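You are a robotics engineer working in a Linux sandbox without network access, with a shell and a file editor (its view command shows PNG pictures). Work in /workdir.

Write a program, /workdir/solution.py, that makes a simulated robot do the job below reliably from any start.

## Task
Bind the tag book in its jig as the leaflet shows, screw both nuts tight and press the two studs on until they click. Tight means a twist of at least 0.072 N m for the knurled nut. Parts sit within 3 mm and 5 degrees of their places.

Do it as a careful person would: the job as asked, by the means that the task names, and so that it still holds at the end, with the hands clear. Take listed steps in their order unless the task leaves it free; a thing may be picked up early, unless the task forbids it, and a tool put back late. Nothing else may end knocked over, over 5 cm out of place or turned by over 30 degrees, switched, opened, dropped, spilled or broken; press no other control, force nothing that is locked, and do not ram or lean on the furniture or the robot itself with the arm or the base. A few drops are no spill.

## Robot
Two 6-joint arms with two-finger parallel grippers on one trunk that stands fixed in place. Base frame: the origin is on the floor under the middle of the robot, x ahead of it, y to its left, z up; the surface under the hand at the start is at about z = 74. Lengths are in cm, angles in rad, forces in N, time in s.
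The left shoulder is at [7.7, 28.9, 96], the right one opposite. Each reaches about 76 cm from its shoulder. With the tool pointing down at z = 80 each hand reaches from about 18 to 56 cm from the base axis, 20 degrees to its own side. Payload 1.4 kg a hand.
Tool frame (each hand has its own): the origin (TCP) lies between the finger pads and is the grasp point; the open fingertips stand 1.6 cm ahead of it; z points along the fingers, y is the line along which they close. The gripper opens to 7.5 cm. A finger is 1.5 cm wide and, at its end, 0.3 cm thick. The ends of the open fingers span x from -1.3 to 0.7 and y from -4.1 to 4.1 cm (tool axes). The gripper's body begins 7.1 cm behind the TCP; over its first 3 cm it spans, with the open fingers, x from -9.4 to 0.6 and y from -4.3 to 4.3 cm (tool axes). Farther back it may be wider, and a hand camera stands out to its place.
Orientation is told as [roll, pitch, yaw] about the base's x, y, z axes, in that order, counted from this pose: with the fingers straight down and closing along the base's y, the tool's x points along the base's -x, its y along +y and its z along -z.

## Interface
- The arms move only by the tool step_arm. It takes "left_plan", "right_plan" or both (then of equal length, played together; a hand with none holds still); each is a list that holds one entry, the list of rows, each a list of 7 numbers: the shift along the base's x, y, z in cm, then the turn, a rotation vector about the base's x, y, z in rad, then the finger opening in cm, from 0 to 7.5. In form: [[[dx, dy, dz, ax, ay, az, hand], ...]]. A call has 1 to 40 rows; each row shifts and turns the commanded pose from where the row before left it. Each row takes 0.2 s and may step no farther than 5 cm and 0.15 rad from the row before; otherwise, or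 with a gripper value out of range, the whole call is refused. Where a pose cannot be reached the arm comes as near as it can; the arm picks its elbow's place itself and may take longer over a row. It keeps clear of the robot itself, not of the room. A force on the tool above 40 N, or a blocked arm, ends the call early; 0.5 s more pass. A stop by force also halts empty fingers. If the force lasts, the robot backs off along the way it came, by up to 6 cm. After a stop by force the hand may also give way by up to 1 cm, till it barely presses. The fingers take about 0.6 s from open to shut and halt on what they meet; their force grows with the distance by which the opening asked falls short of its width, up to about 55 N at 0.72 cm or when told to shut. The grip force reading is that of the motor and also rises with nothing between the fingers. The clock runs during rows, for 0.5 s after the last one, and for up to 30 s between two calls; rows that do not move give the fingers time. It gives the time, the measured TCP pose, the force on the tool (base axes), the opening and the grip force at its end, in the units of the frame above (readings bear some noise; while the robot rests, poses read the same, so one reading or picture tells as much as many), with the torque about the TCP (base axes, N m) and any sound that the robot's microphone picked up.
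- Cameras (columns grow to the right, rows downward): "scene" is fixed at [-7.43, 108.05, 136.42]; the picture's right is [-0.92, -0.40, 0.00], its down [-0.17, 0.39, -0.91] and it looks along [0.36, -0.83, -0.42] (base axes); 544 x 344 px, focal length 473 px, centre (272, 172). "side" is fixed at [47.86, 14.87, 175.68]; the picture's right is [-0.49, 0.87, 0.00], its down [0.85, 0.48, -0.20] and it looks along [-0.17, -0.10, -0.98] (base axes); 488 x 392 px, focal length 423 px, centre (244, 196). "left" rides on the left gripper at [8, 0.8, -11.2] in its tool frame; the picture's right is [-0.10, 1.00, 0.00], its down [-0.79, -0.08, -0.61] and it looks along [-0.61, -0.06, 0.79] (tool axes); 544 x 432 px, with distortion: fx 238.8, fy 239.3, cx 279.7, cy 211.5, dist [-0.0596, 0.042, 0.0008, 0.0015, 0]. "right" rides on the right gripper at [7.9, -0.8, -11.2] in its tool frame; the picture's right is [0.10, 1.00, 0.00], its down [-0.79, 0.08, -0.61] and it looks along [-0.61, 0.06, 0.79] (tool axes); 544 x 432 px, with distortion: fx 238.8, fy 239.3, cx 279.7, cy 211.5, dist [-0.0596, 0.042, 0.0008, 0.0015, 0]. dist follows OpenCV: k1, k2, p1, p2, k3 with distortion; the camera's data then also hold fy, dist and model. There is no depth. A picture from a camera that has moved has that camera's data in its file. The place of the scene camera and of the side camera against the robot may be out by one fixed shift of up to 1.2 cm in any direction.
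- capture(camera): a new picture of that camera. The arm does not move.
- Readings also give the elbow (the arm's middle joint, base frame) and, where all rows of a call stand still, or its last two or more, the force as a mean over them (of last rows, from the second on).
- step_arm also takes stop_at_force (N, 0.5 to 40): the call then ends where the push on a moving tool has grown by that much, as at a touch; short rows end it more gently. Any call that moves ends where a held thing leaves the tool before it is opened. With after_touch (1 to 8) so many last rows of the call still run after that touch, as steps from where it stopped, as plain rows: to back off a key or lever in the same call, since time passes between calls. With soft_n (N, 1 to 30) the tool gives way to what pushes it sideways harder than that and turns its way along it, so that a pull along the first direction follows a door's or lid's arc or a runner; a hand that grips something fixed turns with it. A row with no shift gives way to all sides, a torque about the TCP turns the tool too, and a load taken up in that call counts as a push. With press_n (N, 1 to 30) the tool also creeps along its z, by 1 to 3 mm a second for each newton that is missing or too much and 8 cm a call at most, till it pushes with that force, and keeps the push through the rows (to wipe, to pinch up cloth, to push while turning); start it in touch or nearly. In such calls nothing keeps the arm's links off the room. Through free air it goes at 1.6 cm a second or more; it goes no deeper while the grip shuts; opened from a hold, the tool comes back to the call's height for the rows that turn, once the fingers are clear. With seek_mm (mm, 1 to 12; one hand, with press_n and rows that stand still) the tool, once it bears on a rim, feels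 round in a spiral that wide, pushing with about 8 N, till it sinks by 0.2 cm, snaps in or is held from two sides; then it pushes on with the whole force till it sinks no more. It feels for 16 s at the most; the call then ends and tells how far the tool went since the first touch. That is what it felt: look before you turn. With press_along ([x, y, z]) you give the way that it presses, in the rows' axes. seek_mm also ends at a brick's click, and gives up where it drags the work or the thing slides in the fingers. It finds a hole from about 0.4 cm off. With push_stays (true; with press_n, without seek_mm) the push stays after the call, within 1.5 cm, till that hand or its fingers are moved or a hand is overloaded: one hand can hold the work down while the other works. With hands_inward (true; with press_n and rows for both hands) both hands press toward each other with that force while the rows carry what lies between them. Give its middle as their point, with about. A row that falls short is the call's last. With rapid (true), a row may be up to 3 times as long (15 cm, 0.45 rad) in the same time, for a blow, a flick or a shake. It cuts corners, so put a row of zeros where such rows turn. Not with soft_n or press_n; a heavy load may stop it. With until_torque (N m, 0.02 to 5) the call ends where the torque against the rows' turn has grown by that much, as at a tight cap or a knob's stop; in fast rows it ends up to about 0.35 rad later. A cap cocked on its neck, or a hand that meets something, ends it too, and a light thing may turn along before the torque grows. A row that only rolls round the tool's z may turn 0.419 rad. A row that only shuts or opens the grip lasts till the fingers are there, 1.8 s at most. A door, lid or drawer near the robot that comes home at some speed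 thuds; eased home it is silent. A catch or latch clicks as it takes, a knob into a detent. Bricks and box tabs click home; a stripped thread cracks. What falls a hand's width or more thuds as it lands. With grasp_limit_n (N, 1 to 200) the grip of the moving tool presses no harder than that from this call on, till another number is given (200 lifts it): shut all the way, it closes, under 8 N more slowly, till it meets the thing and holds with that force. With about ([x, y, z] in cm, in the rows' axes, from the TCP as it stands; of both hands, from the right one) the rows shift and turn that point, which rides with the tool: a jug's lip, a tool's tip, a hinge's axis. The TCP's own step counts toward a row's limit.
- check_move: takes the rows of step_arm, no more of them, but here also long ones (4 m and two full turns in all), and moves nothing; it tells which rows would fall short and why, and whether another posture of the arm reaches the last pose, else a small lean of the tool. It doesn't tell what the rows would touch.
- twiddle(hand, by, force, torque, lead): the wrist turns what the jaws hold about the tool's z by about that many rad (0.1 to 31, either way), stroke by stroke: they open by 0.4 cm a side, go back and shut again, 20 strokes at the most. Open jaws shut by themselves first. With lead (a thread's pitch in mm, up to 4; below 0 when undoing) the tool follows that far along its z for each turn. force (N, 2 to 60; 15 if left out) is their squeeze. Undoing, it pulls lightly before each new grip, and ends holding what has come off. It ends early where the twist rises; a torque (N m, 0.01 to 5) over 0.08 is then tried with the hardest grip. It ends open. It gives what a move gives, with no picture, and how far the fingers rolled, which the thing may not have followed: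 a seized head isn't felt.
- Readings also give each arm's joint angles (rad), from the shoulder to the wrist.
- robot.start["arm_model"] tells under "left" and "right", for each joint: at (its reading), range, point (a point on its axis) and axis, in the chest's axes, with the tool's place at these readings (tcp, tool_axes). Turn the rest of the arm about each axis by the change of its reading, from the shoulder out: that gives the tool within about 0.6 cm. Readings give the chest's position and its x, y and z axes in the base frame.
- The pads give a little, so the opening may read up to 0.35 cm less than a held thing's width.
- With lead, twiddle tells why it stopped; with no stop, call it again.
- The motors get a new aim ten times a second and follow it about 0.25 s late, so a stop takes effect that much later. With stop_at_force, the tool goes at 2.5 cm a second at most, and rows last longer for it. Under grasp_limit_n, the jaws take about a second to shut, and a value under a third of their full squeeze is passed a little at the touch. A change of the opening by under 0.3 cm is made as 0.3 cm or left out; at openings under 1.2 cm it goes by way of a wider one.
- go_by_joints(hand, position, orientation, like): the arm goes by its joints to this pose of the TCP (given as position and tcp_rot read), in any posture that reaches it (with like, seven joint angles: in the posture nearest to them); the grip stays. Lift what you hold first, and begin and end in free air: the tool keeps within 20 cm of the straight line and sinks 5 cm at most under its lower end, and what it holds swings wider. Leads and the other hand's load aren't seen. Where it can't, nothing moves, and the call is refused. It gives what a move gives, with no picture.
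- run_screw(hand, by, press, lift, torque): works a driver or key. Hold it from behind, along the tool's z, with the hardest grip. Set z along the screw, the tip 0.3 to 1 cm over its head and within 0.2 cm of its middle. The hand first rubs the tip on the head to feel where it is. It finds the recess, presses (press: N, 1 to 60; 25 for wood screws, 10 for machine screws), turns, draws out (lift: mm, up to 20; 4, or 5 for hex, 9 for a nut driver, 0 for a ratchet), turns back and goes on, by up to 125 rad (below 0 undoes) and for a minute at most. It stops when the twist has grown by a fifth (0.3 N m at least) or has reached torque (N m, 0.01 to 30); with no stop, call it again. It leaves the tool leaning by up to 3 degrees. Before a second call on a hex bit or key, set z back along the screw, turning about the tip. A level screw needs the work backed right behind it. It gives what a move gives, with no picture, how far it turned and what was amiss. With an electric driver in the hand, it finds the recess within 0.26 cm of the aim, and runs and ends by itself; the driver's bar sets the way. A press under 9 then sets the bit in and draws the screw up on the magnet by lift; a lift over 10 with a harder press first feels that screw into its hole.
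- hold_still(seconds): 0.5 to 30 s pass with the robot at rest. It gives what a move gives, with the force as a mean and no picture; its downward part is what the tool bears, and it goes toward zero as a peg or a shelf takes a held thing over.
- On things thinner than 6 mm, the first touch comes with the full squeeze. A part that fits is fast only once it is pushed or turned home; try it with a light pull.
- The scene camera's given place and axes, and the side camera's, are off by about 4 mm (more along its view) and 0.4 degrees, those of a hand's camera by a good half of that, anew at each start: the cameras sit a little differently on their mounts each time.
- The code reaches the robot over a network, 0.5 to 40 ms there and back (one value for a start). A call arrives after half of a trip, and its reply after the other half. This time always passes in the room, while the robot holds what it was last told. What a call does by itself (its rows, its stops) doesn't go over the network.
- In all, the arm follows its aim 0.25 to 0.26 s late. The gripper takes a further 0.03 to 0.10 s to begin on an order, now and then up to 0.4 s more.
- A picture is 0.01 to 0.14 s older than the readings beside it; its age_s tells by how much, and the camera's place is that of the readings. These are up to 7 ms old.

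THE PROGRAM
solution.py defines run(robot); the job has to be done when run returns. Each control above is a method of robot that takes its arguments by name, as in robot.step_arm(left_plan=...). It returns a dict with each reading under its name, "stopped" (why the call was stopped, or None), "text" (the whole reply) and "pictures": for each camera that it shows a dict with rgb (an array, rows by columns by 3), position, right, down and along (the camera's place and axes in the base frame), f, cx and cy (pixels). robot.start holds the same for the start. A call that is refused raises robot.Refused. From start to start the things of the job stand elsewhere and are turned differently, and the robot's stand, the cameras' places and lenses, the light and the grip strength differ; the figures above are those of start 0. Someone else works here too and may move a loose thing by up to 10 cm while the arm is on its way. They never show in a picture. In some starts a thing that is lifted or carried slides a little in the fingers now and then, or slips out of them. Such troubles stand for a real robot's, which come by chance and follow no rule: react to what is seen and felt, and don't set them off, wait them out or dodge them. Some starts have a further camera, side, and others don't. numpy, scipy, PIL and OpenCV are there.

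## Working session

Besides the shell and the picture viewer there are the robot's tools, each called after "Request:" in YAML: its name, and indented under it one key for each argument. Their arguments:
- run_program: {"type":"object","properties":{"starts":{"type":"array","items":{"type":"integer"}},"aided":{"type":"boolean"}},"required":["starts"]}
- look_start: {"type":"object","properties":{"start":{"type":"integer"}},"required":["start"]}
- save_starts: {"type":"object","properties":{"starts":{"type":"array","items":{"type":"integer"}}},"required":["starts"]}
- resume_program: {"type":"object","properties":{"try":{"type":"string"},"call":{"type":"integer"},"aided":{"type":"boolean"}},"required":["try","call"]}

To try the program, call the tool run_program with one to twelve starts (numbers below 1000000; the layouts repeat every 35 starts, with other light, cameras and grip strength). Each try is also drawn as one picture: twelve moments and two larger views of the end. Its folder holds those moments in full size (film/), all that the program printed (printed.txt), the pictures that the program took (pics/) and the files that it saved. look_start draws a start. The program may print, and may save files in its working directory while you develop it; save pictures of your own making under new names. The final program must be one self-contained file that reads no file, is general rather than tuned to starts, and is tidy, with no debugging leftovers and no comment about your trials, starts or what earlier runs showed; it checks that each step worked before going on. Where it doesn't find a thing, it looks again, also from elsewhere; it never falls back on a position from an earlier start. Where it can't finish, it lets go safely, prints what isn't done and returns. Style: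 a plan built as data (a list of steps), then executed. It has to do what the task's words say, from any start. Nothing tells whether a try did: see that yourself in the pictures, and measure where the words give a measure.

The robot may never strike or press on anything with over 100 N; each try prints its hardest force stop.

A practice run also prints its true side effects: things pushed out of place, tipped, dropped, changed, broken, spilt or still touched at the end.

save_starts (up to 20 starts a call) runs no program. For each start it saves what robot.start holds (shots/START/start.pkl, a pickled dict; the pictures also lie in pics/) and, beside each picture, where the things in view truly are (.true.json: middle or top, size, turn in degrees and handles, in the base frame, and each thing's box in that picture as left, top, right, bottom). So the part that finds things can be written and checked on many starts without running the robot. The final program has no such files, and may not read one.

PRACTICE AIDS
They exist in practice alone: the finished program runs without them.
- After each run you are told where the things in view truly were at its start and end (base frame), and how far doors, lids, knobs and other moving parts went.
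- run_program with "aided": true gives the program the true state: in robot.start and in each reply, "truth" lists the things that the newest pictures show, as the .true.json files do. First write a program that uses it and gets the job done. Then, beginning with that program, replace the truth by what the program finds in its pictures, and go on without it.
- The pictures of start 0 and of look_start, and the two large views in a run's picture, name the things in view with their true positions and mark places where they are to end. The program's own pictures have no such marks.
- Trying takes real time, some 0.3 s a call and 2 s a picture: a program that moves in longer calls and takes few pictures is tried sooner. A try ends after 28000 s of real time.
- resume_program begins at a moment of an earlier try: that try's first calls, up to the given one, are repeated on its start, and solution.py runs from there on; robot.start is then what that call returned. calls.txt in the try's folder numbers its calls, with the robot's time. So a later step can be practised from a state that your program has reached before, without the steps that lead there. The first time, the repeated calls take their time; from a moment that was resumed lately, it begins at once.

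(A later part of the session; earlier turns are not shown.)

```bash
cd /workdir && cat src/30_picture.py
```

```text
# ---------------------------------------------------------------- pictures

SURE, POSSIBLE = 0.7, 0.45      # shares of an outline that a picture must back
EDGE_NOISE = 0.6        # px; covers the errors that neighbouring samples share
WIDE, NARROW = (6, 5, 4, 3, 2.5, 2, 1.5, 1.5), (2.5, 2, 2, 1.5, 1.5)       # px searched for edges, round by round


def varied(pose, middle, twist):
    """A pose in the camera's frame, turned about its middle and moved along the line of sight to that."""
    moved = pose @ frame(middle) @ nudge(twist) @ frame(-middle)
    sight, there = unit(carry(pose, middle)), carry(moved, middle)
    return shifted(moved, sight * (sight @ there) - there)


def weighed(image, weights):
    return cv2.filter2D(image, -1, weights, borderType=cv2.BORDER_CONSTANT)


class Fit:
    """A shape's pose, with the share and the number of its edge points that the picture backs."""

    def __init__(self, pose, information=np.zeros((6, 6)), backed=0.0, count=0):
        self.pose, self.information, self.backed, self.count = pose, information, backed, count


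class Picture:
    """One picture of a hand camera."""

    def __init__(self, data, camera=np.eye(4)):
        self.rgb, self.camera, self.table_tint = data["rgb"].astype(np.float32), camera, None
        self.height, self.width = self.rgb.shape[:2]
        self.focal = np.array([data["f"], data.get("fy", data["f"])])
        self.centre = np.array([data["cx"], data["cy"]]) - 0.5
        self.distortion = np.array(data.get("dist", np.zeros(5)), float)
        self.blind = np.zeros(self.rgb.shape[:2], np.uint8)
        smooth = cv2.GaussianBlur(self.rgb, (0, 0), 0.9)
        self.slopes = cv2.Sobel(smooth, -1, 1, 0) / 8, cv2.Sobel(smooth, -1, 0, 1) / 8

    def project(self, points):
        depth = np.maximum(points[..., 2], 0.5)
        x, y = points[..., 0] / depth, points[..., 1] / depth
        k1, k2, p1, p2, k3 = self.distortion
        r = np.minimum(x * x + y * y, 3.0)
        gain = 1 + r * (k1 + r * (k2 + r * k3))
        return self.centre + self.focal * np.stack([x * gain + 2 * p1 * x * y + p2 * (r + 2 * x * x),
                                                    y * gain + p1 * (r + 2 * y * y) + 2 * p2 * x * y], -1)

    def sample(self, pixels):
        pixels = pixels.astype(np.float32)
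        return cv2.remap(self.rgb, pixels[..., 0], pixels[..., 1], cv2.INTER_CUBIC, borderMode=cv2.BORDER_REPLICATE)

    def blank_gripper(self, mount, opening):
        """Mark the pixels that the hand's own fingers and body cover."""
        finger = np.vstack([FINGER[4:], FINGER[:4]])
        for points in [GRIPPER_BODY] + [finger_points(part, opening, side) for side in (-1, 1)
                                        for part in (finger[[0, 1, 2, 3, 4, 9, 10]],
                                                     np.vstack([FINGER[[1, 2, 8, 10]], FINGER_ROOT]))]:
            pixels = self.project(carry(inverse(mount), points))
            cv2.fillConvexPoly(self.blind, cv2.convexHull(np.round(pixels).astype(np.int32)), 1)
        self.blind = cv2.dilate(self.blind, cv2.getStructuringElement(cv2.MORPH_ELLIPSE, (7, 7)))

    def shows(self, pixels, border=4):
        column, row = np.moveaxis(np.round(pixels).astype(int), -1, 0)
        inside = (column >= border) & (column < self.width - border) & (row >= border) & (row < self.height - border)
        return inside & (self.blind[row * inside, column * inside] == 0)

    def outline(self, shape, pose, others=()):
        """The shape's visible edge points, their pixels and the normals of the edges there."""
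        edges = shape.edges(inverse(pose)[:3, 3], self.focal[0])
        points = carry(pose, edges[:, :3])
        pixels = self.project(points)
        seen = self.shows(pixels) & (points[:, 2] > 2)
        for other, its_pose in others:
            back = inverse(its_pose)
            seen &= ~other.hides(carry(back, points), back[:3, 3], 0.12)
        along = self.project(points + 0.01 * edges[:, 3:] @ pose[:3, :3].T) - pixels
        return edges[seen, :3], pixels[seen], unit(along[seen])[:, ::-1] * [1, -1]

    def align(self, shape, pose, others, reach):
        """Slide the outline over the picture; gives the pose at which it lies on the strongest edges."""
        points, pixels, normals = self.outline(shape, pose, others)
        if len(points) < 12:
            return pose
        every = max(1, len(points) // 150)
        pixels, normals = pixels[::every], normals[::every]
        shifts = np.mgrid[-reach:reach + 1, -reach:reach + 1].reshape(2, -1).T
        column, row = np.moveaxis(np.round(pixels).astype(int) + shifts[:, None], -1, 0)
        column, row = np.clip(column, 0, self.width - 1), np.clip(row, 0, self.height - 1)
        across = self.slopes[0][row, column] * normals[:, :1] + self.slopes[1][row, column] * normals[:, 1:]
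        strength = np.sqrt((across ** 2).sum(-1))
        scores = (strength / (strength + 6) * (1 - self.blind[row, column])).mean(1)
        scores *= 1 - 0.08 * (shifts ** 2).sum(1) / reach ** 2
        depth = carry(pose, points)[:, 2].mean()
        return shifted(pose, np.r_[shifts[scores.argmax()] * depth / self.focal, 0])

    def edge_offsets(self, pixels, normals, reach):
        """How far along each normal the nearest clear edge lies, and whether there is one."""
        steps = np.arange(-reach - 1, reach + 1.01, 0.5)
        track = pixels[:, None] + steps[:, None] * normals[:, None]
        aside = 0.7 * normals[:, None, ::-1] * [1, -1]
        profile = (self.sample(track) + self.sample(track + aside) + self.sample(track - aside)) / 3
        slope = np.linalg.norm(profile[:, 2:] - profile[:, :-2], axis=2)
        before, here, after = slope[:, :-2], slope[:, 1:-1], slope[:, 2:]
        steps = steps[2:-2]
        worth = (here >= before) * (here >= after) * here / (here + 12) * np.exp(-0.5 * (steps / reach) ** 2)
        best = np.arange(len(pixels)), worth.argmax(1)
        fine = 0.25 * (before[best] - after[best]) / np.minimum(before[best] - 2 * here[best] + after[best], -1e-6)
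        return steps[best[1]] + np.clip(fine, -0.5, 0.5), (worth[best] > 0) & (here[best] > 6)

    def refine(self, shape, pose, guess, spread, others, reaches):
        """Draw a pose, in the camera's frame, onto the picture's edges."""
        prior = np.diag(1 / np.square(spread))
        result = Fit(pose)
        for reach in reaches:
            points, pixels, normals = self.outline(shape, pose, others)
            if len(points) < 12:
                return Fit(pose)
            offsets, clear = self.edge_offsets(pixels, normals, reach)
            rates = np.stack([((self.project(carry(pose @ nudge(1e-4 * axis), points)) - pixels) * normals).sum(1)
                              for axis in np.eye(6)], 1) / 1e-4
            astray, step = twist_of(inverse(guess) @ pose), np.zeros(6)
            for scale in (reach / 2, reach / 4, reach / 5):
                weights = clear / (1 + ((offsets - rates @ step) / scale) ** 2) ** 2 / EDGE_NOISE ** 2
                information = rates.T @ (weights[:, None] * rates)
                step = np.linalg.solve(information + prior, rates.T @ (weights * offsets) - prior @ astray)
            pose = pose @ nudge(step)
            good = clear & (np.abs(offsets - rates @ step) < 0.6)
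            result = Fit(pose, information, good.mean(), int(good.sum()))
        return result

    def fit(self, shape, expected, spread, reach, others=(), tries=12):
        """Find a shape within reach pixels of its expected pose, from up to so many first guesses.
        spread: how far the pose may be out, along and about its own axes. others: (shape, pose) of what may hide it."""
        back = inverse(self.camera)
        guess, others = back @ expected, [(other, back @ pose) for other, pose in others]
        best, dice = Fit(guess), np.random.default_rng(1)
        for count in range(tries):
            if count == 0:
                start, reaches = self.align(shape, guess, others, reach), WIDE if reach > 8 else NARROW
            elif count == 1:
                start, reaches = guess, NARROW
            elif count % 2:
                aside = np.r_[2.5 * unit(dice.normal(size=2)) * carry(best.pose, shape.middle)[2] / self.focal, 0]
                start, reaches = shifted(best.pose, aside), NARROW
            else:
                start = varied(best.pose if count % 4 else guess, shape.middle, dice.normal(size=6) * spread * 0.6)
                start, reaches = self.align(shape, start, others, min(reach, 5) if count % 4 else reach), WIDE[2:]
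            fit = self.refine(shape, start, guess, spread, others, reaches)
            best = fit if fit.backed > best.backed + 0.02 else best
            if best.backed > 0.93:
                break
        best.pose = self.camera @ best.pose
        return best

    def refit(self, shape, expected, others):
        """Fit a shape that should be close to its expected pose; in doubt, look farther and longer."""
        fit = self.fit(shape, expected, [0.5] * 3 + [0.02] * 3, 8, others)
        if fit.backed > SURE:
            return fit
        again = self.fit(shape, expected, [1.4] * 3 + [0.03] * 3, 18, others, tries=48)
        return again if again.backed > fit.backed else fit

    def tints_at(self, points):
        """The tints at a grid of points, and which of them the picture shows."""
        seen = carry(inverse(self.camera), points)
        pixels = self.project(seen)
        return tints(self.sample(pixels)), self.shows(pixels) & (seen[..., 2] > 3)

    def plan_view(self, area, height):
        """A level grid over an area (least and greatest x and y), with its tints and which of them show."""
        x, y = np.mgrid[area[0]:area[1]:CELL, area[2]:area[3]:CELL]
        points = np.stack([x, y, 0 * x + height], -1)
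        return (points, *self.tints_at(points))

    def common_tint(self, area):
        """The tint of the well-lit table."""
        _, found, shown = self.plan_view(area, TABLE)
        found = found[shown]
        return np.median(found[found[:, 2] > np.median(found[:, 2])], axis=0)

    def resembles(self, kind, pose, others=()):
        """Whether enough shows of the face of a thing at this pose, and it has the tint of its kind."""
        face = carry(pose, kind.face)
        found, shown = (row[0] for row in self.tints_at(face[None]))
        for other, its_pose in others:
            back = inverse(its_pose)
            shown &= ~other.hides(carry(back, face), carry(back, self.camera[:3, 3]), 0)
        if shown.mean() < 0.3:
            return False
        astray = np.median(found[shown], axis=0) - self.table_tint - kind.tint
        return np.all((astray > -kind.leeway - SHADOW) & (astray < kind.leeway))

    def candidates(self, kind, area, level):
        """Poses at which a face of the kind's tint stands out, the best first. A page can be as pale as the table,
        so sheets are told by their print and by the edges along their rim."""
        points, found, shown = self.plan_view(area, level + kind.height)
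        shown = shown.astype(np.float32)
        alike = (kind.likeness(found - self.table_tint) * shown).astype(np.float32)
        field = edge_field(found) * cv2.erode(shown, None)
        *edges, busy = field / (field[2] + 0.001)
        best, best_yaw = np.zeros(shown.shape), np.zeros(shown.shape)
        for yaw in [0] if kind.round else np.arange(0, np.pi, 0.8 / kind.radius):
            face, band, rim = kind.stencil(yaw)
            score = weighed(alike, face) / np.maximum(weighed(shown, face), 0.7)
            if kind.height == SHEET:
                score = np.sqrt(np.abs(score)) * sum(map(weighed, edges, rim)) * np.minimum(4 * weighed(busy, face), 1)
            else:
                score -= weighed(alike, band) / np.maximum(weighed(shown, band), 0.3)
            best_yaw, best = np.where(score > best, yaw, best_yaw), np.maximum(score, best)
        for _ in range(5):
            cell = np.unravel_index(best.argmax(), best.shape)
            if best[cell] < 0.15:
                return
            yield upright(points[cell] - kind.height * Z, best_yaw[cell])
            best[np.linalg.norm(points - points[cell], axis=-1) < max(2.5, 0.7 * kind.radius)] = 0

    def fit_loose(self, kind, expected, reach, others=(), tries=12):
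        """Fit a thing that lies somewhere near its expected pose; backed is 0 if it has the wrong tint."""
        spread = [1.5, 1.5, 0.3, 0.003, 0.003, 0.003] if kind.round else [1.5, 1.5, 1, 0.05, 0.05, 0.12]
        fit = self.fit(kind.shape, expected, spread, reach, others, tries)
        fit.backed *= self.resembles(kind, fit.pose, others)
        return fit

    def search(self, kind, area, level, others=()):
        """The fits of all things of a kind that stand in an area at about this level, the best first."""
        fits = []
        for middle in self.candidates(kind, area, level):
            best = Fit(middle @ frame(-kind.middle), backed=POSSIBLE)
            if self.resembles(kind, best.pose, others):
                for turn in (0,) if kind.round or kind is SPACER_BAR else (0, np.pi, np.pi):
                    pose = best.pose @ upright(kind.middle, turn) @ frame(-kind.middle)
                    best = max(best, self.fit_loose(kind, pose, 9, others, 7), key=lambda fit: fit.backed)
            fits.append(best)
        return sorted((fit for fit in fits if fit.backed > kind.sure), key=lambda fit: -fit.backed)
```

```bash
cd /workdir && cat src/40_arm.py src/45_grasps.py
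```

```text
# ---------------------------------------------------------------- arms

MOVING = [0, 1, 3, 4, 5, 6]                             # the joints that exist, out of the seven readings
FRICTION = np.array([6, 3.3, 13, 10, 12, 9]) * 1e-3     # how far its aim must lead a joint to move it
LOADED = np.array([0, 0.49, 0, 0, 0, 0]) * 1e-3         # and how much farther for each cm that the arm is stretched
SAG = np.array([0, -3, -2, -1, -1, 0]) * 1e-3           # the middle of that dead band
BACKLASH = np.array([27, 5, 0, 0, 5, 10]) * 1e-4        # how far a link trails its motor
SPARE = np.array([0.1, 0.1, 0.2, 0.09, 0.1, 0.07])      # kept free at the ends of each joint's range
STRAIGHT_ELBOW = 0.5                                    # beyond this the arm's own steering is unsteady
STIFFNESS = np.array([100, 100, 100, 7, 7, 7])          # N m per rad of lead
FINEST = np.array([1, 1, 1, 1, 1.2, 3]) * 1e-3          # smaller turns are left out
WRIST, LIFT_AND_WRIST = [3, 4, 5], [1, 3, 4, 5]
LIFT = np.eye(6)[1]                                     # a turn of the shoulder that lowers the tool
GRAIN = 0.01 * np.r_[1, 1, 1, np.radians([1, 1, 1])]    # the robot rounds each row to this
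OPEN = 7.5


class Interrupted(Exception):
    """A move ended early, or what was expected is not there."""


class Arm:
    """One arm, steered joint by joint so that friction and the errors of its readings can be allowed for."""

    def __init__(self, robot, side):
        self.robot, self.side = robot, side
        model = robot.start["arm_model"][side]
        chest = frame(robot.start["chest position"], np.array(robot.start["chest axes"]).T)
        self.zero, self.limits = np.array(model["at"])[MOVING], np.array(model["range"])[MOVING].T
        self.limits[0, 2] = STRAIGHT_ELBOW
        self.points = carry(chest, np.array(model["point"])[MOVING])
        self.axes = unit(np.array(model["axis"])[MOVING] @ chest[:3, :3].T)
        self.rest = chest @ frame(model["tcp"], Rotation.from_matrix(np.array(model["tool_axes"]).T).as_matrix())
        self.offsets = np.zeros(6)                          # true joint angles less their readings
        self.shift = np.zeros(3)                            # what is then left of the error in the tool's place
        self.links = np.array(robot.start[side + "_joint angles"])[MOVING]      # the readings, less backlash
        self.wear = np.ones(6)                              # each joint's friction as a share of the usual
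        self.clicks = 0
        self.read(robot.start)
        self.aim, self.grip = self.joints.copy(), OPEN
        self.owed = np.zeros(6)                             # what rounding has left out of the rows so far
        self.rubbing = 0.8                                  # N

    def forward(self, angles, rates=False):
        link, axes, points = frame(self.shift), [], []
        for axis, point, angle in zip(self.axes, self.points, angles - self.zero):
            axes.append(link[:3, :3] @ axis)
            points.append(carry(link, point))
            turn = rotation(angle * axis)
            link = link @ frame(point - turn @ point, turn)
        pose = link @ self.rest
        return (pose, np.vstack([np.cross(axes, pose[:3, 3] - points).T, np.transpose(axes)])) if rates else pose

    def solve(self, pose, near=None):
        """The joint angles that come nearest to a pose. Out of reach, the tool's tilt gives way first."""
        angles = np.array([self.zero[0], 0.8, 1.2, 1.0, 1.57, 0.0] if near is None else near)
        least, greatest = self.limits + self.offsets + np.outer([1, -1], SPARE / 2)
        weights = np.array([1, 1, 1, 7, 7, 7])
        for _ in range(50):
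            reached, rates = self.forward(angles, True)
            error, rates = difference(pose, reached) * weights, rates * weights[:, None]
            rates = rates * np.where(rates.T @ error > 0, angles < greatest, angles > least)
            step = np.linalg.solve(rates.T @ rates + (0.05 + 12 * np.linalg.norm(error)) * np.eye(6), rates.T @ error)
            angles = np.clip(angles + step, least, greatest)
            if np.abs(step).max() < 1e-4:
                break
        return angles

    def room(self, *poses):
        """The least angle that any joint has to spare at these poses; under -0.1 the tool falls short of one."""
        least, angles = np.inf, None
        for pose in poses:
            angles = self.solve(pose, angles)
            read, miss = angles - self.offsets, np.linalg.norm(difference(pose, self.forward(angles)))
            spare = np.minimum(read - self.limits[0], self.limits[1] - read) - SPARE
            least = min(least, spare.min() if miss < 0.005 else -0.1 - miss)
        return least

    def read(self, reply):
        """Take in a reply; its pose sharpens its coarse joint readings."""
        pose = frame(reply[self.side + "_position"] + self.shift,
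                     Rotation.from_euler("xyz", reply[self.side + "_tcp_rot"]).as_matrix() @ DOWN)
        coarse = np.array(reply[self.side + "_joint angles"])[MOVING]
        reached, rates = self.forward(coarse, True)
        weights = np.array([0.1, 0.1, 0.1, 1, 1, 1])
        rates, error = rates * weights[:, None], difference(pose, reached) * weights
        self.joints = coarse + np.linalg.solve(rates.T @ rates + np.eye(6), rates.T @ error)
        self.links = np.clip(self.links, self.joints - BACKLASH, self.joints + BACKLASH)
        self.reply, self.opening = reply, reply[self.side + "_opening"]
        self.clicks += any(sound in str(reply.get("heard")) for sound in ("snap", "click"))

    @property
    def angles(self):
        return self.links + self.offsets

    @property
    def pose(self):
        return self.forward(self.angles)

    @property
    def twist(self):
        """The torque with which the arm turns the tool clockwise, as seen from above."""
        return self.reply[self.side + "_ft_torque"][2]

    def friction(self, angles):
        return self.wear * (FRICTION + LOADED * abs(self.forward(angles, True)[1][2, 1]))

    def send(self, aims, grip=None, still=1, **options):
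        """Command these motor angles one row after the other."""
        self.grip = self.grip if grip is None else grip
        poses, rows = [self.forward(aim) for aim in [self.aim, *aims]], []
        for before, after in zip(poses, poses[1:]):
            step = difference(after, before) + self.owed
            count = int(max(np.linalg.norm(step[:3]) / 4.9, np.linalg.norm(step[3:]) / 0.147)) + 1
            row = (step / count / GRAIN).round() * GRAIN
            self.owed = step - count * row
            rows += [[*row.tolist(), self.grip]] * count
        rows += [[0, 0, 0, 0, 0, 0, self.grip]] * still
        self.aim = aims[-1] if len(aims) else self.aim
        for first in range(0, len(rows), 40):
            self.read(self.robot.step_arm(**{self.side + "_plan": [rows[first:first + 40]]}, **options))
            if self.reply["stopped"]:
                self.aim, self.owed = self.joints, np.zeros(6)
                raise Interrupted(f"the {self.side} arm stopped: {self.reply['stopped']}")

    def follow(self, path, grip=None, still=1, free=True, force=np.zeros(3), **options):
        """Lead the joints through these true angles. A long move in free air also teaches their friction."""
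        began, way, aims = self.joints, np.zeros(6), []
        last = self.angles
        for angles in path:
            moves = np.abs(angles - last) > 4e-4
            way, last = np.where(moves, np.sign(angles - last), way), np.where(moves, angles, last)
            lead = SAG + way * (self.friction(angles) + BACKLASH) + self.leads_for(force, angles)
            aims.append(np.where(way, angles - self.offsets + lead, self.aim))
        self.send(aims, grip, still, **options)
        shown = self.wear * (self.aim - self.joints - SAG) * way / self.friction(self.angles)
        self.wear += 0.08 * (np.clip(shown, 0.5, 1.5) - self.wear) * (way * (self.joints - began) > 0.02) * free

    def reach(self, pose, near=None):
        angles = self.solve(pose, near)
        if np.linalg.norm(difference(pose, self.forward(angles))[:3]) > 2:
            raise Interrupted(f"the {self.side} arm cannot reach {pose[:3, 3].round()}")
        return angles

    def shares(self, pose, turn, speed):
        """Shares of the way for each row of a move that starts and ends gently."""
        distance = np.linalg.norm(pose[:3, 3] - self.pose[:3, 3])
        count = int(1.5 * max(distance / speed, turn / 0.13)) + 2
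        return (1 - np.cos(np.linspace(0, np.pi, count + 1)[1:])) / 2

    def slide(self, pose, speed=1.5, **options):
        """Move the tool along a straight line."""
        began, path = self.pose, [self.angles]
        for share in self.shares(pose, np.linalg.norm(difference(pose, began)[3:]), speed):
            path.append(self.reach(between(began, pose, share), path[-1]))
        self.follow(path[1:], **options)

    def swing(self, pose, speed=4.0, **options):
        """Move far by the joints, while the tool's height changes evenly."""
        first, last, path = self.angles, self.reach(pose), []
        low, high = self.pose[2, 3], pose[2, 3]
        for share in self.shares(pose, np.abs(last - first).max(), speed):
            angles = first + share * (last - first)
            passed = self.forward(angles)
            path.append(self.solve(shifted(passed, (low + share * (high - low) - passed[2, 3]) * Z), angles))
        self.follow(path, **options)

    def fine_steps(self, pose, joints, height):
        """The turns of these joints that best take the tool to a pose; its tilt gives way."""
        weights = np.array([1, 1, height, 0.5, 0.5, 5])
        reached, rates = self.forward(self.angles, True)
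        steps = np.zeros(6)
        steps[joints] = np.linalg.lstsq((rates * weights[:, None])[:, joints], difference(pose, reached) * weights,
                                        rcond=None)[0]
        return steps

    def step_by(self, steps):
        """One short step of the joints. Each is first loaded almost to where it starts to move."""
        steps = steps * (np.abs(steps) > FINEST)
        way = np.sign(steps)
        loaded = (self.aim - self.joints - SAG) * way
        primed = self.aim + way * np.maximum(0, 0.8 * self.friction(self.angles) - loaded)
        self.send([(self.aim + primed) / 2, primed, primed + 0.4 * steps, primed + 0.8 * steps], still=2)

    def settle(self, pose, within=0.05, height=0.1, tries=8):
        """Creep up on a pose with the joints that move most finely."""
        for _ in range(tries):
            error = difference(pose, self.pose)
            level = abs(error[2]) < height
            if level and np.linalg.norm(error[[0, 1, 5]] * [1, 1, 4]) < within:
                return
            self.step_by(self.fine_steps(pose, WRIST, 0) if level else self.fine_steps(pose, LIFT_AND_WRIST, 0.5))

    def leads_for(self, force, angles):
        """How far their aims must lead the joints for the tool to push with this force."""
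        return self.forward(angles, True)[1][:3].T @ force / 100 / STIFFNESS

    def bearing(self, pose, force):
        """Aims that press down with this force and draw the wrist toward the upright line through the pose."""
        lead = SAG + LIFT * self.friction(self.angles) + self.leads_for(force, self.angles)
        return self.joints + lead + self.fine_steps(pose, WRIST, 0)

    def bear(self, pose, force):
        aim = self.bearing(pose, force)
        self.send([(self.aim + aim) / 2, aim], still=2)

    def rub(self, pose, heading, push):
        """Bear down and rub once to and fro across the line through the pose; adapts the force to the swing."""
        middle, way = self.bearing(pose, -push * Z), np.array([np.cos(heading), np.sin(heading), 0])
        stroke = self.leads_for(self.rubbing * way, self.angles) * [0, 0, 0, 1, 1, 1]
        stroke += self.friction(self.angles) * np.tanh(stroke / 0.007)
        self.send([middle + share * stroke for share in (0.5, 1, 1, 0, -0.5, -1, -1, 0)])
        swing = difference(pose, self.pose)[:3] @ way
        self.rubbing = np.clip(self.rubbing + 1.2 * (0.15 - max(swing, 0)), 0.3, 2)

    def relax(self):
        """Take the load off all joints."""
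        self.send([self.joints + SAG], still=0)

    def landing(self, height):
        """Where the tool comes to this height if the lifting joint alone moves."""
        reached, rates = self.forward(self.angles, True)
        return self.forward(self.angles + LIFT * (height - reached[2, 3]) / rates[2, 1])

    def take_aim(self, pose, within=0.035, tries=10):
        """Turn the wrist till the lifting joint alone would land the tool on a pose. Gives the miss that is left."""
        for left in range(tries, -1, -1):
            miss = np.linalg.norm(difference(pose, self.landing(pose[2, 3]))[[0, 1, 5]] * [1, 1, 2])
            if miss < within * (2 - left / tries) or not left:
                return miss
            self.step_by(self.fine_steps(pose, LIFT_AND_WRIST, 1) * [0, 0, 0, 1, 1, 1])

    def hoist(self, height):
        """Raise or lower the tool by the lifting joint alone; the other joints rest on their friction."""
        reached, rates = self.forward(self.angles, True)
        step = (height - reached[2, 3]) / rates[2, 1]
        loaded = self.joints + SAG + LIFT * np.sign(step) * self.friction(self.angles)
        shares = np.linspace(0, 1, 2 + int(abs(step) / 0.003))
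        self.send([loaded + LIFT * share * step for share in shares], still=2)


# ---------------------------------------------------------------- grasps
# A grasp is the tool's pose in the frame of the part.

PAD = np.array([(x, 0, z) for x in np.arange(-2.5, 0.65, 0.1) for z in np.arange(-0.45, 1.6, 0.1)
                if x > -0.5 - 0.85 * (1.55 - z)])
HULL = np.array([(x, y, z) for x, z in ((9.8, -9.8), (11.3, -11.8)) for y in (-3, 0, 3)]           # the camera
                + [(x, y, -7.1) for x in (-9.4, -4.5, 0.6) for y in (-4.3, 0, 4.3)])                # the body
OPEN_FINGERS = np.array([(x, side * y, z) for side in (-1, 1) for x, y, z in (
    (-9.4, 3.75, -5.6), (-9.4, 6.75, -5.6), (-4.4, 6.75, -5.8), (0.65, 6.75, -6), (0.65, 5.5, -3.7), (-4.1, 4.5, -2.5))])


def pinch(kind, yaw, tilt, along=0.0):
    """The grasp that centres the pads on a part, this far along it. The angles are in degrees."""
    axes = attitude(np.radians(yaw), np.radians(tilt))
    pad = PAD @ axes.T
    lift = (-0.2 if kind.height == SHEET else 0.25) - pad[:, 2].min()
    middle = pad[pad[:, 2] + lift < kind.height].mean(0)
    return frame([-middle[0], along - middle[1], lift], axes)


def fitting_grasps(kind):
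    """The grasps in which a part can go into the book, the best first."""
    if kind.round:
        return [pinch(kind, 0, tilt) for tilt in range(-15, -50, -5)]
    return [pinch(kind, 90 * np.sign(tilt), tilt) for tilt in (-20, -25, -30, 20, 25, 30, -35, -40, 35)]


def carrying_grasps(kind):
    """The grasps in which a part can be moved from one place on the table to another."""
    tilts = (-20, -25, -15, -30, -10, -35, -40, 0, 10, 20)
    if kind.round:
        return [pinch(kind, 0, tilt) for tilt in tilts]
    return [pinch(kind, yaw, tilt, kind.middle[1]) for tilt in tilts for yaw in (90, -90)]


def fingertip(pose):
    """The height of the fingers' lowest point."""
    return carry(pose, PAD)[:, 2].min()
```

```bash
cd /workdir && cat src/50_hand.py
```

```text
# ---------------------------------------------------------------- hands

TRAVEL = PLATE + 10                     # the tool's least height on its way from place to place
LOOSELY = [2, 2, 2, 0.08, 0.08, 0.08]   # how far the jig may be from where a first look puts it
LEVEL = [0.002] * 3                     # how far a round part may be turned from upright
PLACE_ERROR = 0.5                       # of the tool's place as it is read
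JOINT_ERRORS = [0.012, 0.025, 0.03, 0.04, 0.04, 0.05]


class Hand(Arm):
    """An arm with its camera, whose true place on the hand comes from where it sees the fingers."""

    def __init__(self, robot, side):
        super().__init__(robot, side)
        data = robot.start["pictures"][side]
        axes = Rotation.from_matrix(np.transpose([data["right"], data["down"], data["along"]])).as_matrix()
        drawn = inverse(frame(data["position"], axes)) @ self.pose
        self.mount = inverse(Picture(data).fit(Fingers(self.opening), drawn, [0.25] * 3 + [0.004] * 3, 12).pose)
        self.outward = 1 if side == "left" else -1
        self.home = self.jig = None                         # the jig's pose as first and as last seen by this hand
        self.table_tint = None
        self.book_strain = self.table_strain = 0.0          # how far plans may eat into the joints' spare room
        self.load = self.held = None                        # the kind in the fingers and its pose in the tool's frame
        self.grasp = self.source = None                     # the grasp that was meant, and where the part lay
        self.engaged = False                                # whether that part is on its post or pin

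    def look(self):
        picture = Picture(self.robot.capture(camera=self.side)["pictures"][self.side], self.pose @ self.mount)
        picture.blank_gripper(self.mount, self.opening)
        picture.table_tint = self.table_tint
        return picture

    # ---- getting about

    def rise(self, height=TRAVEL):
        if self.pose[2, 3] < height - 1:
            self.slide(shifted(self.pose, (height - self.pose[2, 3]) * Z), speed=2.5)

    def travel(self, pose, **options):
        """Go up, across and down to a pose."""
        if np.linalg.norm(difference(pose, self.pose) * [1, 1, 0.2, 5, 5, 5]) < 1 and not options:
            return self.slide(pose)
        self.rise()
        self.swing(shifted(pose, max(0, TRAVEL - pose[2, 3]) * Z), **options)
        if pose[2, 3] < TRAVEL:
            self.slide(pose)

    def stand_at(self, position, yaw, tilt):
        """Go to a viewpoint, or to the nearest one in reach."""
        pose = frame(position, attitude(np.radians(yaw), np.radians(tilt)))
        ring = self.points[0] + 35 * unit((pose[:3, 3] - self.points[0]) * [1, 1, 0])
        choices = [shifted(pose, share * (ring - pose[:3, 3]) * [1, 1, 0]) for share in np.arange(0, 0.8, 0.05)]
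        self.travel(max(choices, key=lambda choice: min(self.room(choice), 0)), grip=OPEN)

    def park(self):
        position = [28, 42, 95] if self.side == "left" else [30, -32, 95]
        if np.linalg.norm(self.pose[:3, 3] - position) > 4:
            self.travel(frame(position, DOWN))
            self.relax()

    def clears(self, points, poses, margin, table, trays):
        """Whether these points of the tool keep off the leaflet, off the book by a margin, and so high above the
        jig's plate where they are over the table or the trays."""
        x, y, z = np.vstack([carry(inverse(self.jig) @ pose, points) for pose in poses]).T
        aside = np.abs(y - BINDING_JIG.middle[1])
        over_book = np.maximum(np.abs(x) - WIDTH / 2, aside - LENGTH / 2) < margin
        return np.all((z > np.where(over_book, POST_TOP + 1, np.where(aside < 12.5, table, trays))) & (x < 12 + 0.3 * z))

    def can_work(self, *poses, at_book=True):
        """Whether the tool reaches these poses from above, with its camera and body clear."""
        strain = self.book_strain if at_book else self.table_strain
        return self.clears(HULL, poses, 1.7, 0.7, 1.0) and self.room(*poses) > -strain

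    def facing(self, position):
        """The upright pose at a position that is turned the way the arm reaches there."""
        return upright(position, np.arctan2(*(position - self.points[0])[1::-1]))

    def workable(self, kind, pose, grasp, trays=0.5):
        """The pose, or one in which the part looks the same, that the grasp can be used at; else None."""
        if kind.round:
            twins = [self.facing(pose[:3, 3]) @ upright((0, 0, 0), turn) for turn in np.radians([0, -25, 25, -50, 50])]
        else:
            twins = [pose @ upright((0, 0, 0), turn) for turn in ((0, np.pi) if kind is SPACER_BAR else (0,))]
        return next((twin for twin in twins if self.clears(OPEN_FINGERS, [twin @ grasp], 0.6, 0.05, trays)
                     and self.can_work(twin @ grasp, shifted(twin @ grasp, 1.5 * Z), at_book=False)), None)

    # ---- finding the jig

    def spot_jig(self):
        """Look for the jig from one place after the other. Yields each fit with its picture."""
        for x, y in ((40, 2), (48, 8), (34, -6), (44, 14), (42, -4)):
            self.stand_at([x, y * self.outward, 101], 0, -12)
            picture = self.look()
            if self.home is None:
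                self.table_tint = picture.table_tint = picture.common_tint((28, 64, -48, 48))
            for fit in picture.search(BINDING_JIG, (25, 75, -35, 35), PLATE)[:1]:
                flipped = self.home is not None and fit.pose[:3, 0] @ self.home[:3, 0] < 0
                pose = fit.pose @ upright(2 * BINDING_JIG.middle, np.pi) if flipped else fit.pose
                yield picture.fit(JIG, pose, LOOSELY, 5, tries=24), picture

    def find_jig(self):
        """Find the jig; the first time, also the errors of the joint readings from how it looks from three sides."""
        for fit, picture in self.spot_jig():
            self.jig = upright(fit.pose[:3, 3], yaw_of(fit.pose))
            if self.home is not None:
                return
            if self.calibrate([(self.links, inverse(picture.camera) @ fit.pose, fit.information)]):
                self.home = self.jig
                return
            self.offsets, self.shift = np.zeros(6), np.zeros(3)
        raise Interrupted(f"the {self.side} camera does not find the jig")

    def calibrate(self, views):
        misfit = self.adjust(views)
        for yaw, tilt, offset in ((0, -20, [-1, 2, 13]), (-45, -25, [-2, 3, 12]), (-85, -30, [-2, 5, 12])):
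            self.stand_at(carry(self.jig, BINDING_JIG.middle) + offset * np.array([1, self.outward, 1]),
                          yaw * self.outward, tilt)
            picture = self.look()
            fit = picture.fit(JIG, self.jig, LOOSELY, 24, tries=24)
            if fit.backed > SURE:
                views.append((self.links, inverse(picture.camera) @ fit.pose, fit.information))
                misfit = self.adjust(views)
        return len(views) > 2 and misfit < 2.2

    def adjust(self, views):
        """Find the joints' offsets and the level jig's pose that best explain the views. Gives the misfit."""
        floor = np.diag([0.05, 0.05, 0.05, 0.003, 0.003, 0.003]) ** 2
        whiten = [np.linalg.cholesky(np.linalg.inv(np.linalg.inv(information + np.eye(6)) + floor)).T
                  for _, _, information in views]

        def misfit(values):
            offsets, self.shift, jig = values[:6], values[6:9], upright([*values[9:11], PLATE], values[11])
            errors = [offsets / JOINT_ERRORS, self.shift / 1.5]
            for weights, (links, pose, _) in zip(whiten, views):
                tool = self.forward(links + offsets)
                errors.append(weights @ twist_of(inverse(tool @ self.mount @ pose) @ jig))
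                errors.append((difference(tool, self.forward(links))[:3] + self.shift) / PLACE_ERROR)
            return np.concatenate(errors)

        best = least_squares(misfit, np.r_[self.offsets, self.shift, self.jig[:2, 3], yaw_of(self.jig)],
                             loss="soft_l1", f_scale=2)
        self.offsets, self.shift, self.jig = best.x[:6], best.x[6:9], upright([*best.x[9:11], PLATE], best.x[11])
        return np.sqrt(np.mean(best.fun ** 2))

    # ---- taking and leaving parts

    def approach(self, kind, pose, grasp, others):
        """Hover over a part and look at it closely. Gives its pose, or that of one like it near by, or None."""
        self.travel(shifted(pose @ grasp, 3 * Z), grip=min(OPEN, kind.width + 1.9))
        picture = self.look()
        fit = picture.fit_loose(kind, pose, 16, others)
        if fit.backed < max(kind.sure, SURE):
            x, y = carry(pose, kind.middle)[:2]
            fit = max([fit] + picture.search(kind, (x - 16, x + 16, y - 16, y + 16), pose[2, 3], others),
                      key=lambda fit: fit.backed)
        if fit.backed < 0.9 * kind.sure:
            return None
        return upright(fit.pose[:3, 3], yaw_of(pose)) if kind.round else levelled(fit.pose)

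    def straddle(self, goal):
        """Bring the open fingers down to a pose."""
        above = shifted(goal, 0.7 * Z)
        self.slide(above)
        self.settle(above, 0.15, 0.3, 4)
        self.take_aim(goal, 0.07, 4)
        self.hoist(goal[2, 3])

    def gauge(self, kind, pose, others):
        """Set the fingertips on what a small part stands on, so that a picture tells how far off it is."""
        above = self.pose
        self.hoist(above[2, 3] - fingertip(above) + pose[2, 3] - 0.5)
        for _ in range(5):
            height = fingertip(self.pose)
            self.bear(above, -3 * Z)
            if fingertip(self.pose) > height - 0.1:
                break
        pose = shifted(pose, (fingertip(self.pose) - 0.06 - pose[2, 3]) * Z)
        return self.look().fit(kind.shape, pose, [0.3, 0.3, 0.035, *LEVEL], 10, others).pose

    def take_hold(self, kind, pose, grasp, others):
        for slack in (0, 0, 0.1, 0.2):
            self.straddle(pose @ grasp)
            spread = [0.3, 0.3, 0.3, *(LEVEL if kind.round else (0.01, 0.01, 0.03))]
            if kind.round and not self.engaged:
                pose, spread = self.gauge(kind, pose, others), [0.02, 0.1, 0.1, *LEVEL]
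                self.relax()
                self.settle(pose @ grasp, 0.1, 0.07, 5)
            fit = self.look().fit(kind.shape, pose, spread, 8, others)
            pose, miss = fit.pose, difference(self.pose, fit.pose @ grasp)
            if fit.backed < POSSIBLE:
                break
            if np.linalg.norm(miss[:2]) < 0.28 + slack and -0.25 - slack < miss[2] < (0.2 if kind.round else 0.48):
                self.load, self.grasp, self.source, self.held = kind, grasp, pose, inverse(self.pose) @ pose
                self.held[1, 3] = 0
                return self.shut()
        raise Interrupted(f"the {kind.name} is not between the fingers")

    def shut(self):
        self.send([], grip=0, still=3)
        self.check_grip()

    def pick(self, kind, pose, grasp, others):
        self.take_hold(kind, pose, grasp, others)
        self.rise()
        self.check_load(self.look())

    def holds(self):
        return self.grip == 0 and self.opening > 0.2

    def check_grip(self):
        if abs(self.opening - self.load.width + 0.1) > 0.4:
            raise Interrupted(f"the {self.load.name} is not held as it should be")

    def check_load(self, picture):
        """See where the part sits in the fingers now."""
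        self.check_grip()
        kind, expected = self.load, self.pose @ self.held
        if kind.round:
            near, far = [0.01, 0.1, 0.15, *LEVEL], [0.3, 0.3, 0.5, 0.1, 0.2, 0.002]
        else:
            near, far = [0.15, 0.2, 0.2, 0.05, 0.02, 0.02], [0.2, 0.7, 0.7, 0.25, 0.03, 0.03]
        fit = picture.fit(kind.shape, expected, near, 4)
        if fit.backed < (0.55 if kind.round else SURE):
            again = picture.fit(kind.shape, expected, far, 16, tries=24)
            fit = again if again.backed > 1.2 * fit.backed else fit
        if fit.backed < POSSIBLE:
            raise Interrupted(f"the {kind.name} has shifted in the fingers")
        self.held = inverse(self.pose) @ fit.pose

    def release(self):
        self.relax()
        self.send([], grip=min(OPEN, self.opening + 1.6), still=2)

    def let_go(self):
        """Open the fingers where they are, if they hold anything, and draw them up."""
        if self.holds():
            self.release()
        self.load, self.engaged = None, False
        self.rise()

    def put(self, pose):
        """Lay the part down at a pose."""
        goal = pose @ inverse(self.held)
        goal = shifted(goal, max(0, pose[2, 3] - fingertip(goal)) * Z)
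        self.travel(shifted(goal, Z))
        self.slide(shifted(goal, -0.2 * Z), speed=0.4, free=False)
        self.let_go()

    # ---- fitting a part over a post or pin

    def peck(self, goal, rubs, first=0):
        """Lower the tool through a pose; if it is held up there, push and rub. Tells whether it got through."""
        deeper = shifted(goal, -0.25 * Z)
        self.take_aim(goal)
        self.hoist(deeper[2, 3] - 0.25)
        self.rubbing = min(self.rubbing, 1.0)
        for count in range(rubs):
            if self.pose[2, 3] < deeper[2, 3]:
                break
            self.rub(deeper, np.pi / 4 + 1.18 * (first + count), 1.5 + 0.1 * count)
        miss = difference(self.pose, deeper)
        return miss[2] < 0 and np.linalg.norm(miss[:2]) < 0.5

    def correct_range(self, excess):
        """The held part looks this much higher than it is known to be, so it lies farther along the line of sight."""
        part = self.pose @ self.held
        sight = (part - self.pose @ self.mount)[:3, 3]
        step = np.clip(0.8 * excess / -unit(sight)[2], -0.3, 0.3) * unit(sight)
        self.held = inverse(self.pose) @ shifted(part, step)

    def turn(self, pose, centre, angle, **options):
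        """Turn the tool from a pose about the upright line through a centre. Gives the new pose."""
        steps = np.r_[0.5, np.ones(int(abs(angle) / 0.13)), 0.5]
        poses = [frame(centre) @ upright((0, 0, 0), share * angle) @ frame(-centre) @ pose
                 for share in np.cumsum(steps) / steps.sum()]
        path = [self.angles]
        for passed in poses:
            path.append(self.reach(passed, path[-1]))
        self.follow(path[1:], free=False, **options)
        return poses[-1]
```

```bash
cd /workdir && sed -n 1,260p src/60_job.py
```

```text
# ---------------------------------------------------------------- the job

CLOSED = BACK + 4 * BAR + 3 * SHEET     # the height of the front cover's underside
CERTAIN = 0.62                          # the share of the book's outline that a picture must back
SEATED = 0.45                           # a part that looks higher than this is held up
TURN = 2 * np.pi
RELAY = np.array([-13, -6.5, TABLE - PLATE])    # where one hand lays a part down for the other, in the jig's frame
VIEWPOINTS = [(-12, 26, -10), (-2, 26, -10), (-12, 0, -10), (-12, 0, 20), (-12, 20, 20), (-12, 34, 5), (-2, 0, -10),
              (-2, 16, -10)]            # ahead of the jig, toward the hand's own side, and the tool's tilt
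STRAINS = [(0, 0), (0.06, 0.06), (0.11, 0.11), (0.16, 0.16), (0.2, 0.2), (0.25, 0.2), (0.33, 0.2), (0.42, 0.2),
           (0.5, 0.2), (0.5, 0.33)]     # at the book and at the table
FREE_RUN = 5.6 * TURN                   # a nut surely turns this far before it meets the cover


def table_spots(kind):
    """Poses for a part on the free table before the jig."""
    return [upright(RELAY + aside * Y, turn) @ frame(-kind.middle) for aside in (0, -4)
            for turn in np.radians([0] if kind.round else [0, -12, 12, -25, 25])]


def search_offsets(kind):
    """Where to try a fit, counted from where the pictures put it; they are least sure along the line of sight."""
    if kind.round:
        offsets = [(0, 0), (-0.11, 0), (0.11, 0), (0, 0.11), (0, -0.11), (-0.22, 0), (0.22, 0)]
    else:
        offsets = [(0, 0)] + [(radius * np.sin(angle), radius * np.cos(angle)) for radius, count in ((0.11, 4), (0.2, 6))
                              for angle in TURN * np.arange(count) / count]
    return [frame([x, y, 0]) for x, y in [(0, 0)] * 2 + offsets]


class OutOfReach(Interrupted):
    """No posture of the arms serves."""


class Sighting:
    """A part that was seen lying at a pose, counted from where the jig first stood."""

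    def __init__(self, kind, pose, backed):
        self.kind, self.pose, self.backed = kind, pose, backed

    def covers(self, other):
        middle = carry(inverse(self.pose) @ other.pose, other.kind.middle)[:2]
        return cv2.pointPolygonTest(self.kind.outline.astype(np.float32), middle.tolist(), True) > -0.6

    def overlaps(self, other):
        return self.covers(other) or other.covers(self)


class Job:
    """One hand works at the book. The other passes it the parts that it cannot reach, by way of the table."""

    def __init__(self, robot):
        self.worker, self.helper = Hand(robot, "left"), Hand(robot, "right")
        self.loose = []                 # sightings of the parts that lie about
        self.bound = []                 # (kind, pose in the jig's frame) of the parts in the book
        self.hunts, self.troubled = 0, False

    def other(self, hand):
        return self.helper if hand is self.worker else self.worker

    def use(self, hand):
        self.other(hand).park()
        return hand

    def book(self, hand):
        """The shapes of the book so far, with their poses."""
        return [(kind.shape, hand.jig @ pose) for kind, pose in self.bound]

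    def fixtures(self, hand):
        return [(JIG, hand.jig)] + self.book(hand)

    def easiest(self, planner, *arguments):
        """What a planner gives with the least strain on the arms' reach that will do."""
        for strains in STRAINS:
            for hand in (self.worker, self.helper):
                hand.book_strain, hand.table_strain = strains
            plan = planner(*arguments)
            if plan:
                return plan
        raise OutOfReach("no posture of the arms reaches there")

    def get_ready(self):
        for hand in (self.helper, self.worker):
            if hand.home is None:
                self.use(hand).find_jig()
                for viewpoint in VIEWPOINTS[:2]:
                    self.survey(hand, *viewpoint, PARTS)

    # ---- finding parts

    def survey(self, hand, ahead, aside, tilt, kinds):
        """Note the loose parts seen from a viewpoint."""
        x, y = carry(hand.home, BINDING_JIG.middle)[:2]
        self.use(hand).stand_at([x + ahead, y + aside * hand.outward, 96], 0, tilt)
        picture, area = hand.look(), (x - 30, x + 16, hand.pose[1, 3] - 28, hand.pose[1, 3] + 28)
        for kind in kinds:
            for fit in picture.search(kind, area, TRAY + 0.4 * (kind.height == SHEET), self.fixtures(hand)):
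                self.remember(hand, kind, fit.pose, fit.backed)

    def remember(self, hand, kind, pose, backed=2.0):
        """Note a part, unless the book or a part that was seen better explains the sight."""
        x, y, _ = carry(inverse(hand.jig) @ pose, kind.middle)
        new = Sighting(kind, inverse(hand.home) @ levelled(pose), backed)
        rivals = [seen for seen in self.loose if seen.overlaps(new)]
        if not (abs(x) < 4 and -13 < y < 2.5) and all(backed > rival.backed for rival in rivals):
            self.loose = [seen for seen in self.loose if seen not in rivals] + [new]

    def sightings(self, kind):
        return [seen for seen in self.loose if seen.kind is kind]

    def hunt(self, kind, first):
        """Look round, with this hand first and each time from other places, till one more part of a kind is noted."""
        known, shift, self.hunts = len(self.sightings(kind)), (0, 3, -3)[self.hunts % 3], self.hunts + 1
        for hand in (first, self.other(first)):
            for ahead, aside, tilt in VIEWPOINTS:
                self.survey(hand, ahead + shift, aside + shift, tilt, [kind])
                if len(self.sightings(kind)) > known:
                    return

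    def whereabouts(self, kind):
        """Take a sighting from the notes: the best one, but first one that is in the way of passing parts over."""
        for _ in range(2):
            if not self.sightings(kind):
                self.hunt(kind, self.worker)
        if not self.sightings(kind):
            raise Interrupted(f"no {kind.name} is to be seen")
        best = max(self.sightings(kind),
                   key=lambda seen: seen.backed + (np.linalg.norm(carry(seen.pose, kind.middle) - RELAY) < 12))
        self.loose.remove(best)
        return best.pose

    # ---- fetching parts

    def plan_fetch(self, kind, place, usable):
        """The hand, the part's pose and the grasp to take it with, and where to lay it down if it must be;
        None if it is out of reach."""
        near, grasps = (carry(place, kind.middle) - BINDING_JIG.middle)[1] * self.worker.outward > -10, usable()
        for grasp in grasps if near else ():
            pose = self.worker.workable(kind, self.worker.home @ place, grasp)
            if pose is not None:
                return self.worker, pose, grasp, None
        spots = [spot for grasp in grasps for spot in table_spots(kind)
                 if self.worker.workable(kind, self.worker.home @ spot, grasp, trays=1.5) is not None]
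        for hand in (self.worker, self.helper) if near else (self.helper, self.worker):
            for grasp in carrying_grasps(kind):
                pose = hand.workable(kind, hand.home @ place, grasp)
                for spot in spots if pose is not None else ():
                    laid = hand.workable(kind, hand.home @ spot, grasp)
                    if laid is not None:
                        return hand, pose, grasp, laid
        return None

    def fetch(self, kind, usable):
        """Get a part of this kind into the worker's fingers, in one of the grasps that usable lists."""
        for _ in range(8):
            try:
                hand, pose, grasp, spot = self.easiest(self.plan_fetch, kind, self.whereabouts(kind), usable)
            except OutOfReach:
                continue
            found = self.use(hand).approach(kind, pose, grasp, self.fixtures(hand))
            if found is None:
                self.hunt(kind, hand)
                continue
            if np.linalg.norm(difference(found, pose) * [1, 1, 1, 8, 8, 8]) > 2.5:
                self.remember(hand, kind, found)
                continue
            hand.pick(kind, found, grasp, self.fixtures(hand))
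            if spot is None:
                return
            hand.put(spot)
            self.remember(hand, kind, spot)
        raise Interrupted(f"the {kind.name} could not be picked up")

    # ---- work at the book

    def line_up(self, base, pose, others):
        """Look at the part in the fingers and at a shape under it. Gives that shape's pose."""
        hand = self.worker
        picture = hand.look()
        hand.check_load(picture)
        fit = picture.refit(base, pose, others + [(hand.load.shape, hand.pose @ hand.held)])
        if fit.backed < CERTAIN:
            raise Interrupted("the book is not where it was")
        return fit.pose

    def hover(self, base, pose, others, place):
        """Bring the held part just over a place on a shape. Gives the shape's pose, and the tool's for that place."""
        hand = self.worker
        for last in (False, False, False, True):
            pose = self.line_up(base, pose, others)
            goal = pose @ place @ inverse(hand.held)
            if last or np.linalg.norm(difference(shifted(goal, 0.5 * Z), hand.pose) * [1, 1, 0.7, 6, 6, 4]) < 0.48:
                return pose, shifted(goal, (goal - hand.pose)[:3, :3] @ hand.held[:3, 3])
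            hand.slide(shifted(goal, 0.5 * Z))

    def set_on(self, base, pose, others, place):
        """Fit the held part over what stands up from a shape; place is its pose there as it first touches.
        Gives the shape's pose as last seen."""
        hand = self.worker
        goal = pose @ place @ inverse(hand.held)
        hand.travel(shifted(goal, (TRAVEL - goal[2, 3]) * Z))
        for count, offset in enumerate(search_offsets(hand.load)):
            pose, goal = self.hover(base, pose, others, place @ offset)
            if self.slips_on(goal, base, pose, others, place) if hand.load.round else hand.peck(goal, 3, 3 * count):
                return pose
            hand.hoist(goal[2, 3] + 0.6)
        raise Interrupted(f"the {hand.load.name} does not go on")

    def slips_on(self, goal, base, pose, others, place):
        """Bear down on a nut or stud and see whether it sinks over its post or pin, or rests on the top."""
        hand = self.worker
        if hand.pose[2, 3] < goal[2, 3] + 0.4:
            hand.hoist(goal[2, 3] + 0.6)
        hand.take_aim(goal)
        hand.hoist(goal[2, 3] - 0.5)
        for push in (3, 5):
            hand.bear(goal, -push * Z)
            x, y, z = (inverse(self.line_up(base, pose, others) @ place) @ hand.pose @ hand.held)[:3, 3]
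            note("sits", at=np.array([x, y, z]), entered=-0.6 < z < -0.2)
            if not -0.25 < z < -0.04:
                break
        if -0.2 < z < 0.35 and np.hypot(x, y) < 0.7:
            hand.correct_range(z - 0.02)
        return -0.6 < z <= -0.2 and np.hypot(x, y) < 0.45

    def inspect(self, kind, seat, grasp, highest):
        """Look for a part at its seat in the book, or held up above it. Gives how far above, or None."""
        hand = self.use(self.worker)
        view = hand.jig @ seat @ grasp
        view = shifted(view, (TRAVEL - view[2, 3]) * Z)
        if kind.round:
            hand.stand_at(carry(hand.jig @ seat, [-3, 0, 7]), np.degrees(yaw_of(hand.jig @ seat)), -15)
        elif np.linalg.norm(difference(view, hand.pose)[:3]) > 1.5 or hand.grip < kind.width:
            hand.travel(view, grip=OPEN)
        picture = hand.look()
        jig = picture.refit(JIG, hand.jig, self.book(hand) + [(kind.shape, hand.jig @ seat)])
        if jig.backed < CERTAIN:
            hand.find_jig()
            raise Interrupted("the jig is not where it was")
        hand.jig, best = jig.pose, Fit(seat)
        spread = [0.1, 0.1, 0.4, 0.002, 0.002, 0.002] if kind.round else [0.1, 0.1, 0.4, 0.06, 0.03, 0.03]
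        for height in np.arange(seat[2, 3], highest + 0.1, 0.3):
            raised = hand.jig @ shifted(seat, (height - seat[2, 3]) * Z)
            fit = picture.fit(kind.shape, raised, spread, 2, [(JIG, hand.jig)], tries=2)
            if fit.backed > best.backed + 0.03 and picture.resembles(kind, fit.pose):
                best = fit
        astray = (inverse(hand.jig @ seat) @ best.pose)[:3, 3]
        note("confirm", name=kind.name, astray=twist_of(inverse(hand.jig @ seat) @ best.pose), backed=(jig.backed, best.backed))
        return astray[2] if best.backed > min(0.55, kind.sure) and np.hypot(*astray[:2]) < 0.35 else None

    def confirm(self, kind, seat, grasp):
        """Count a part to the book if it is seen at its seat."""
        height = self.inspect(kind, seat, grasp, seat[2, 3] + 0.6)
        if height is None or height > SEATED:
            raise Interrupted(f"the {kind.name} does not sit where it should")
        self.bound.append((kind, seat))

    def regrasp(self, kind, pose, grasp):
```

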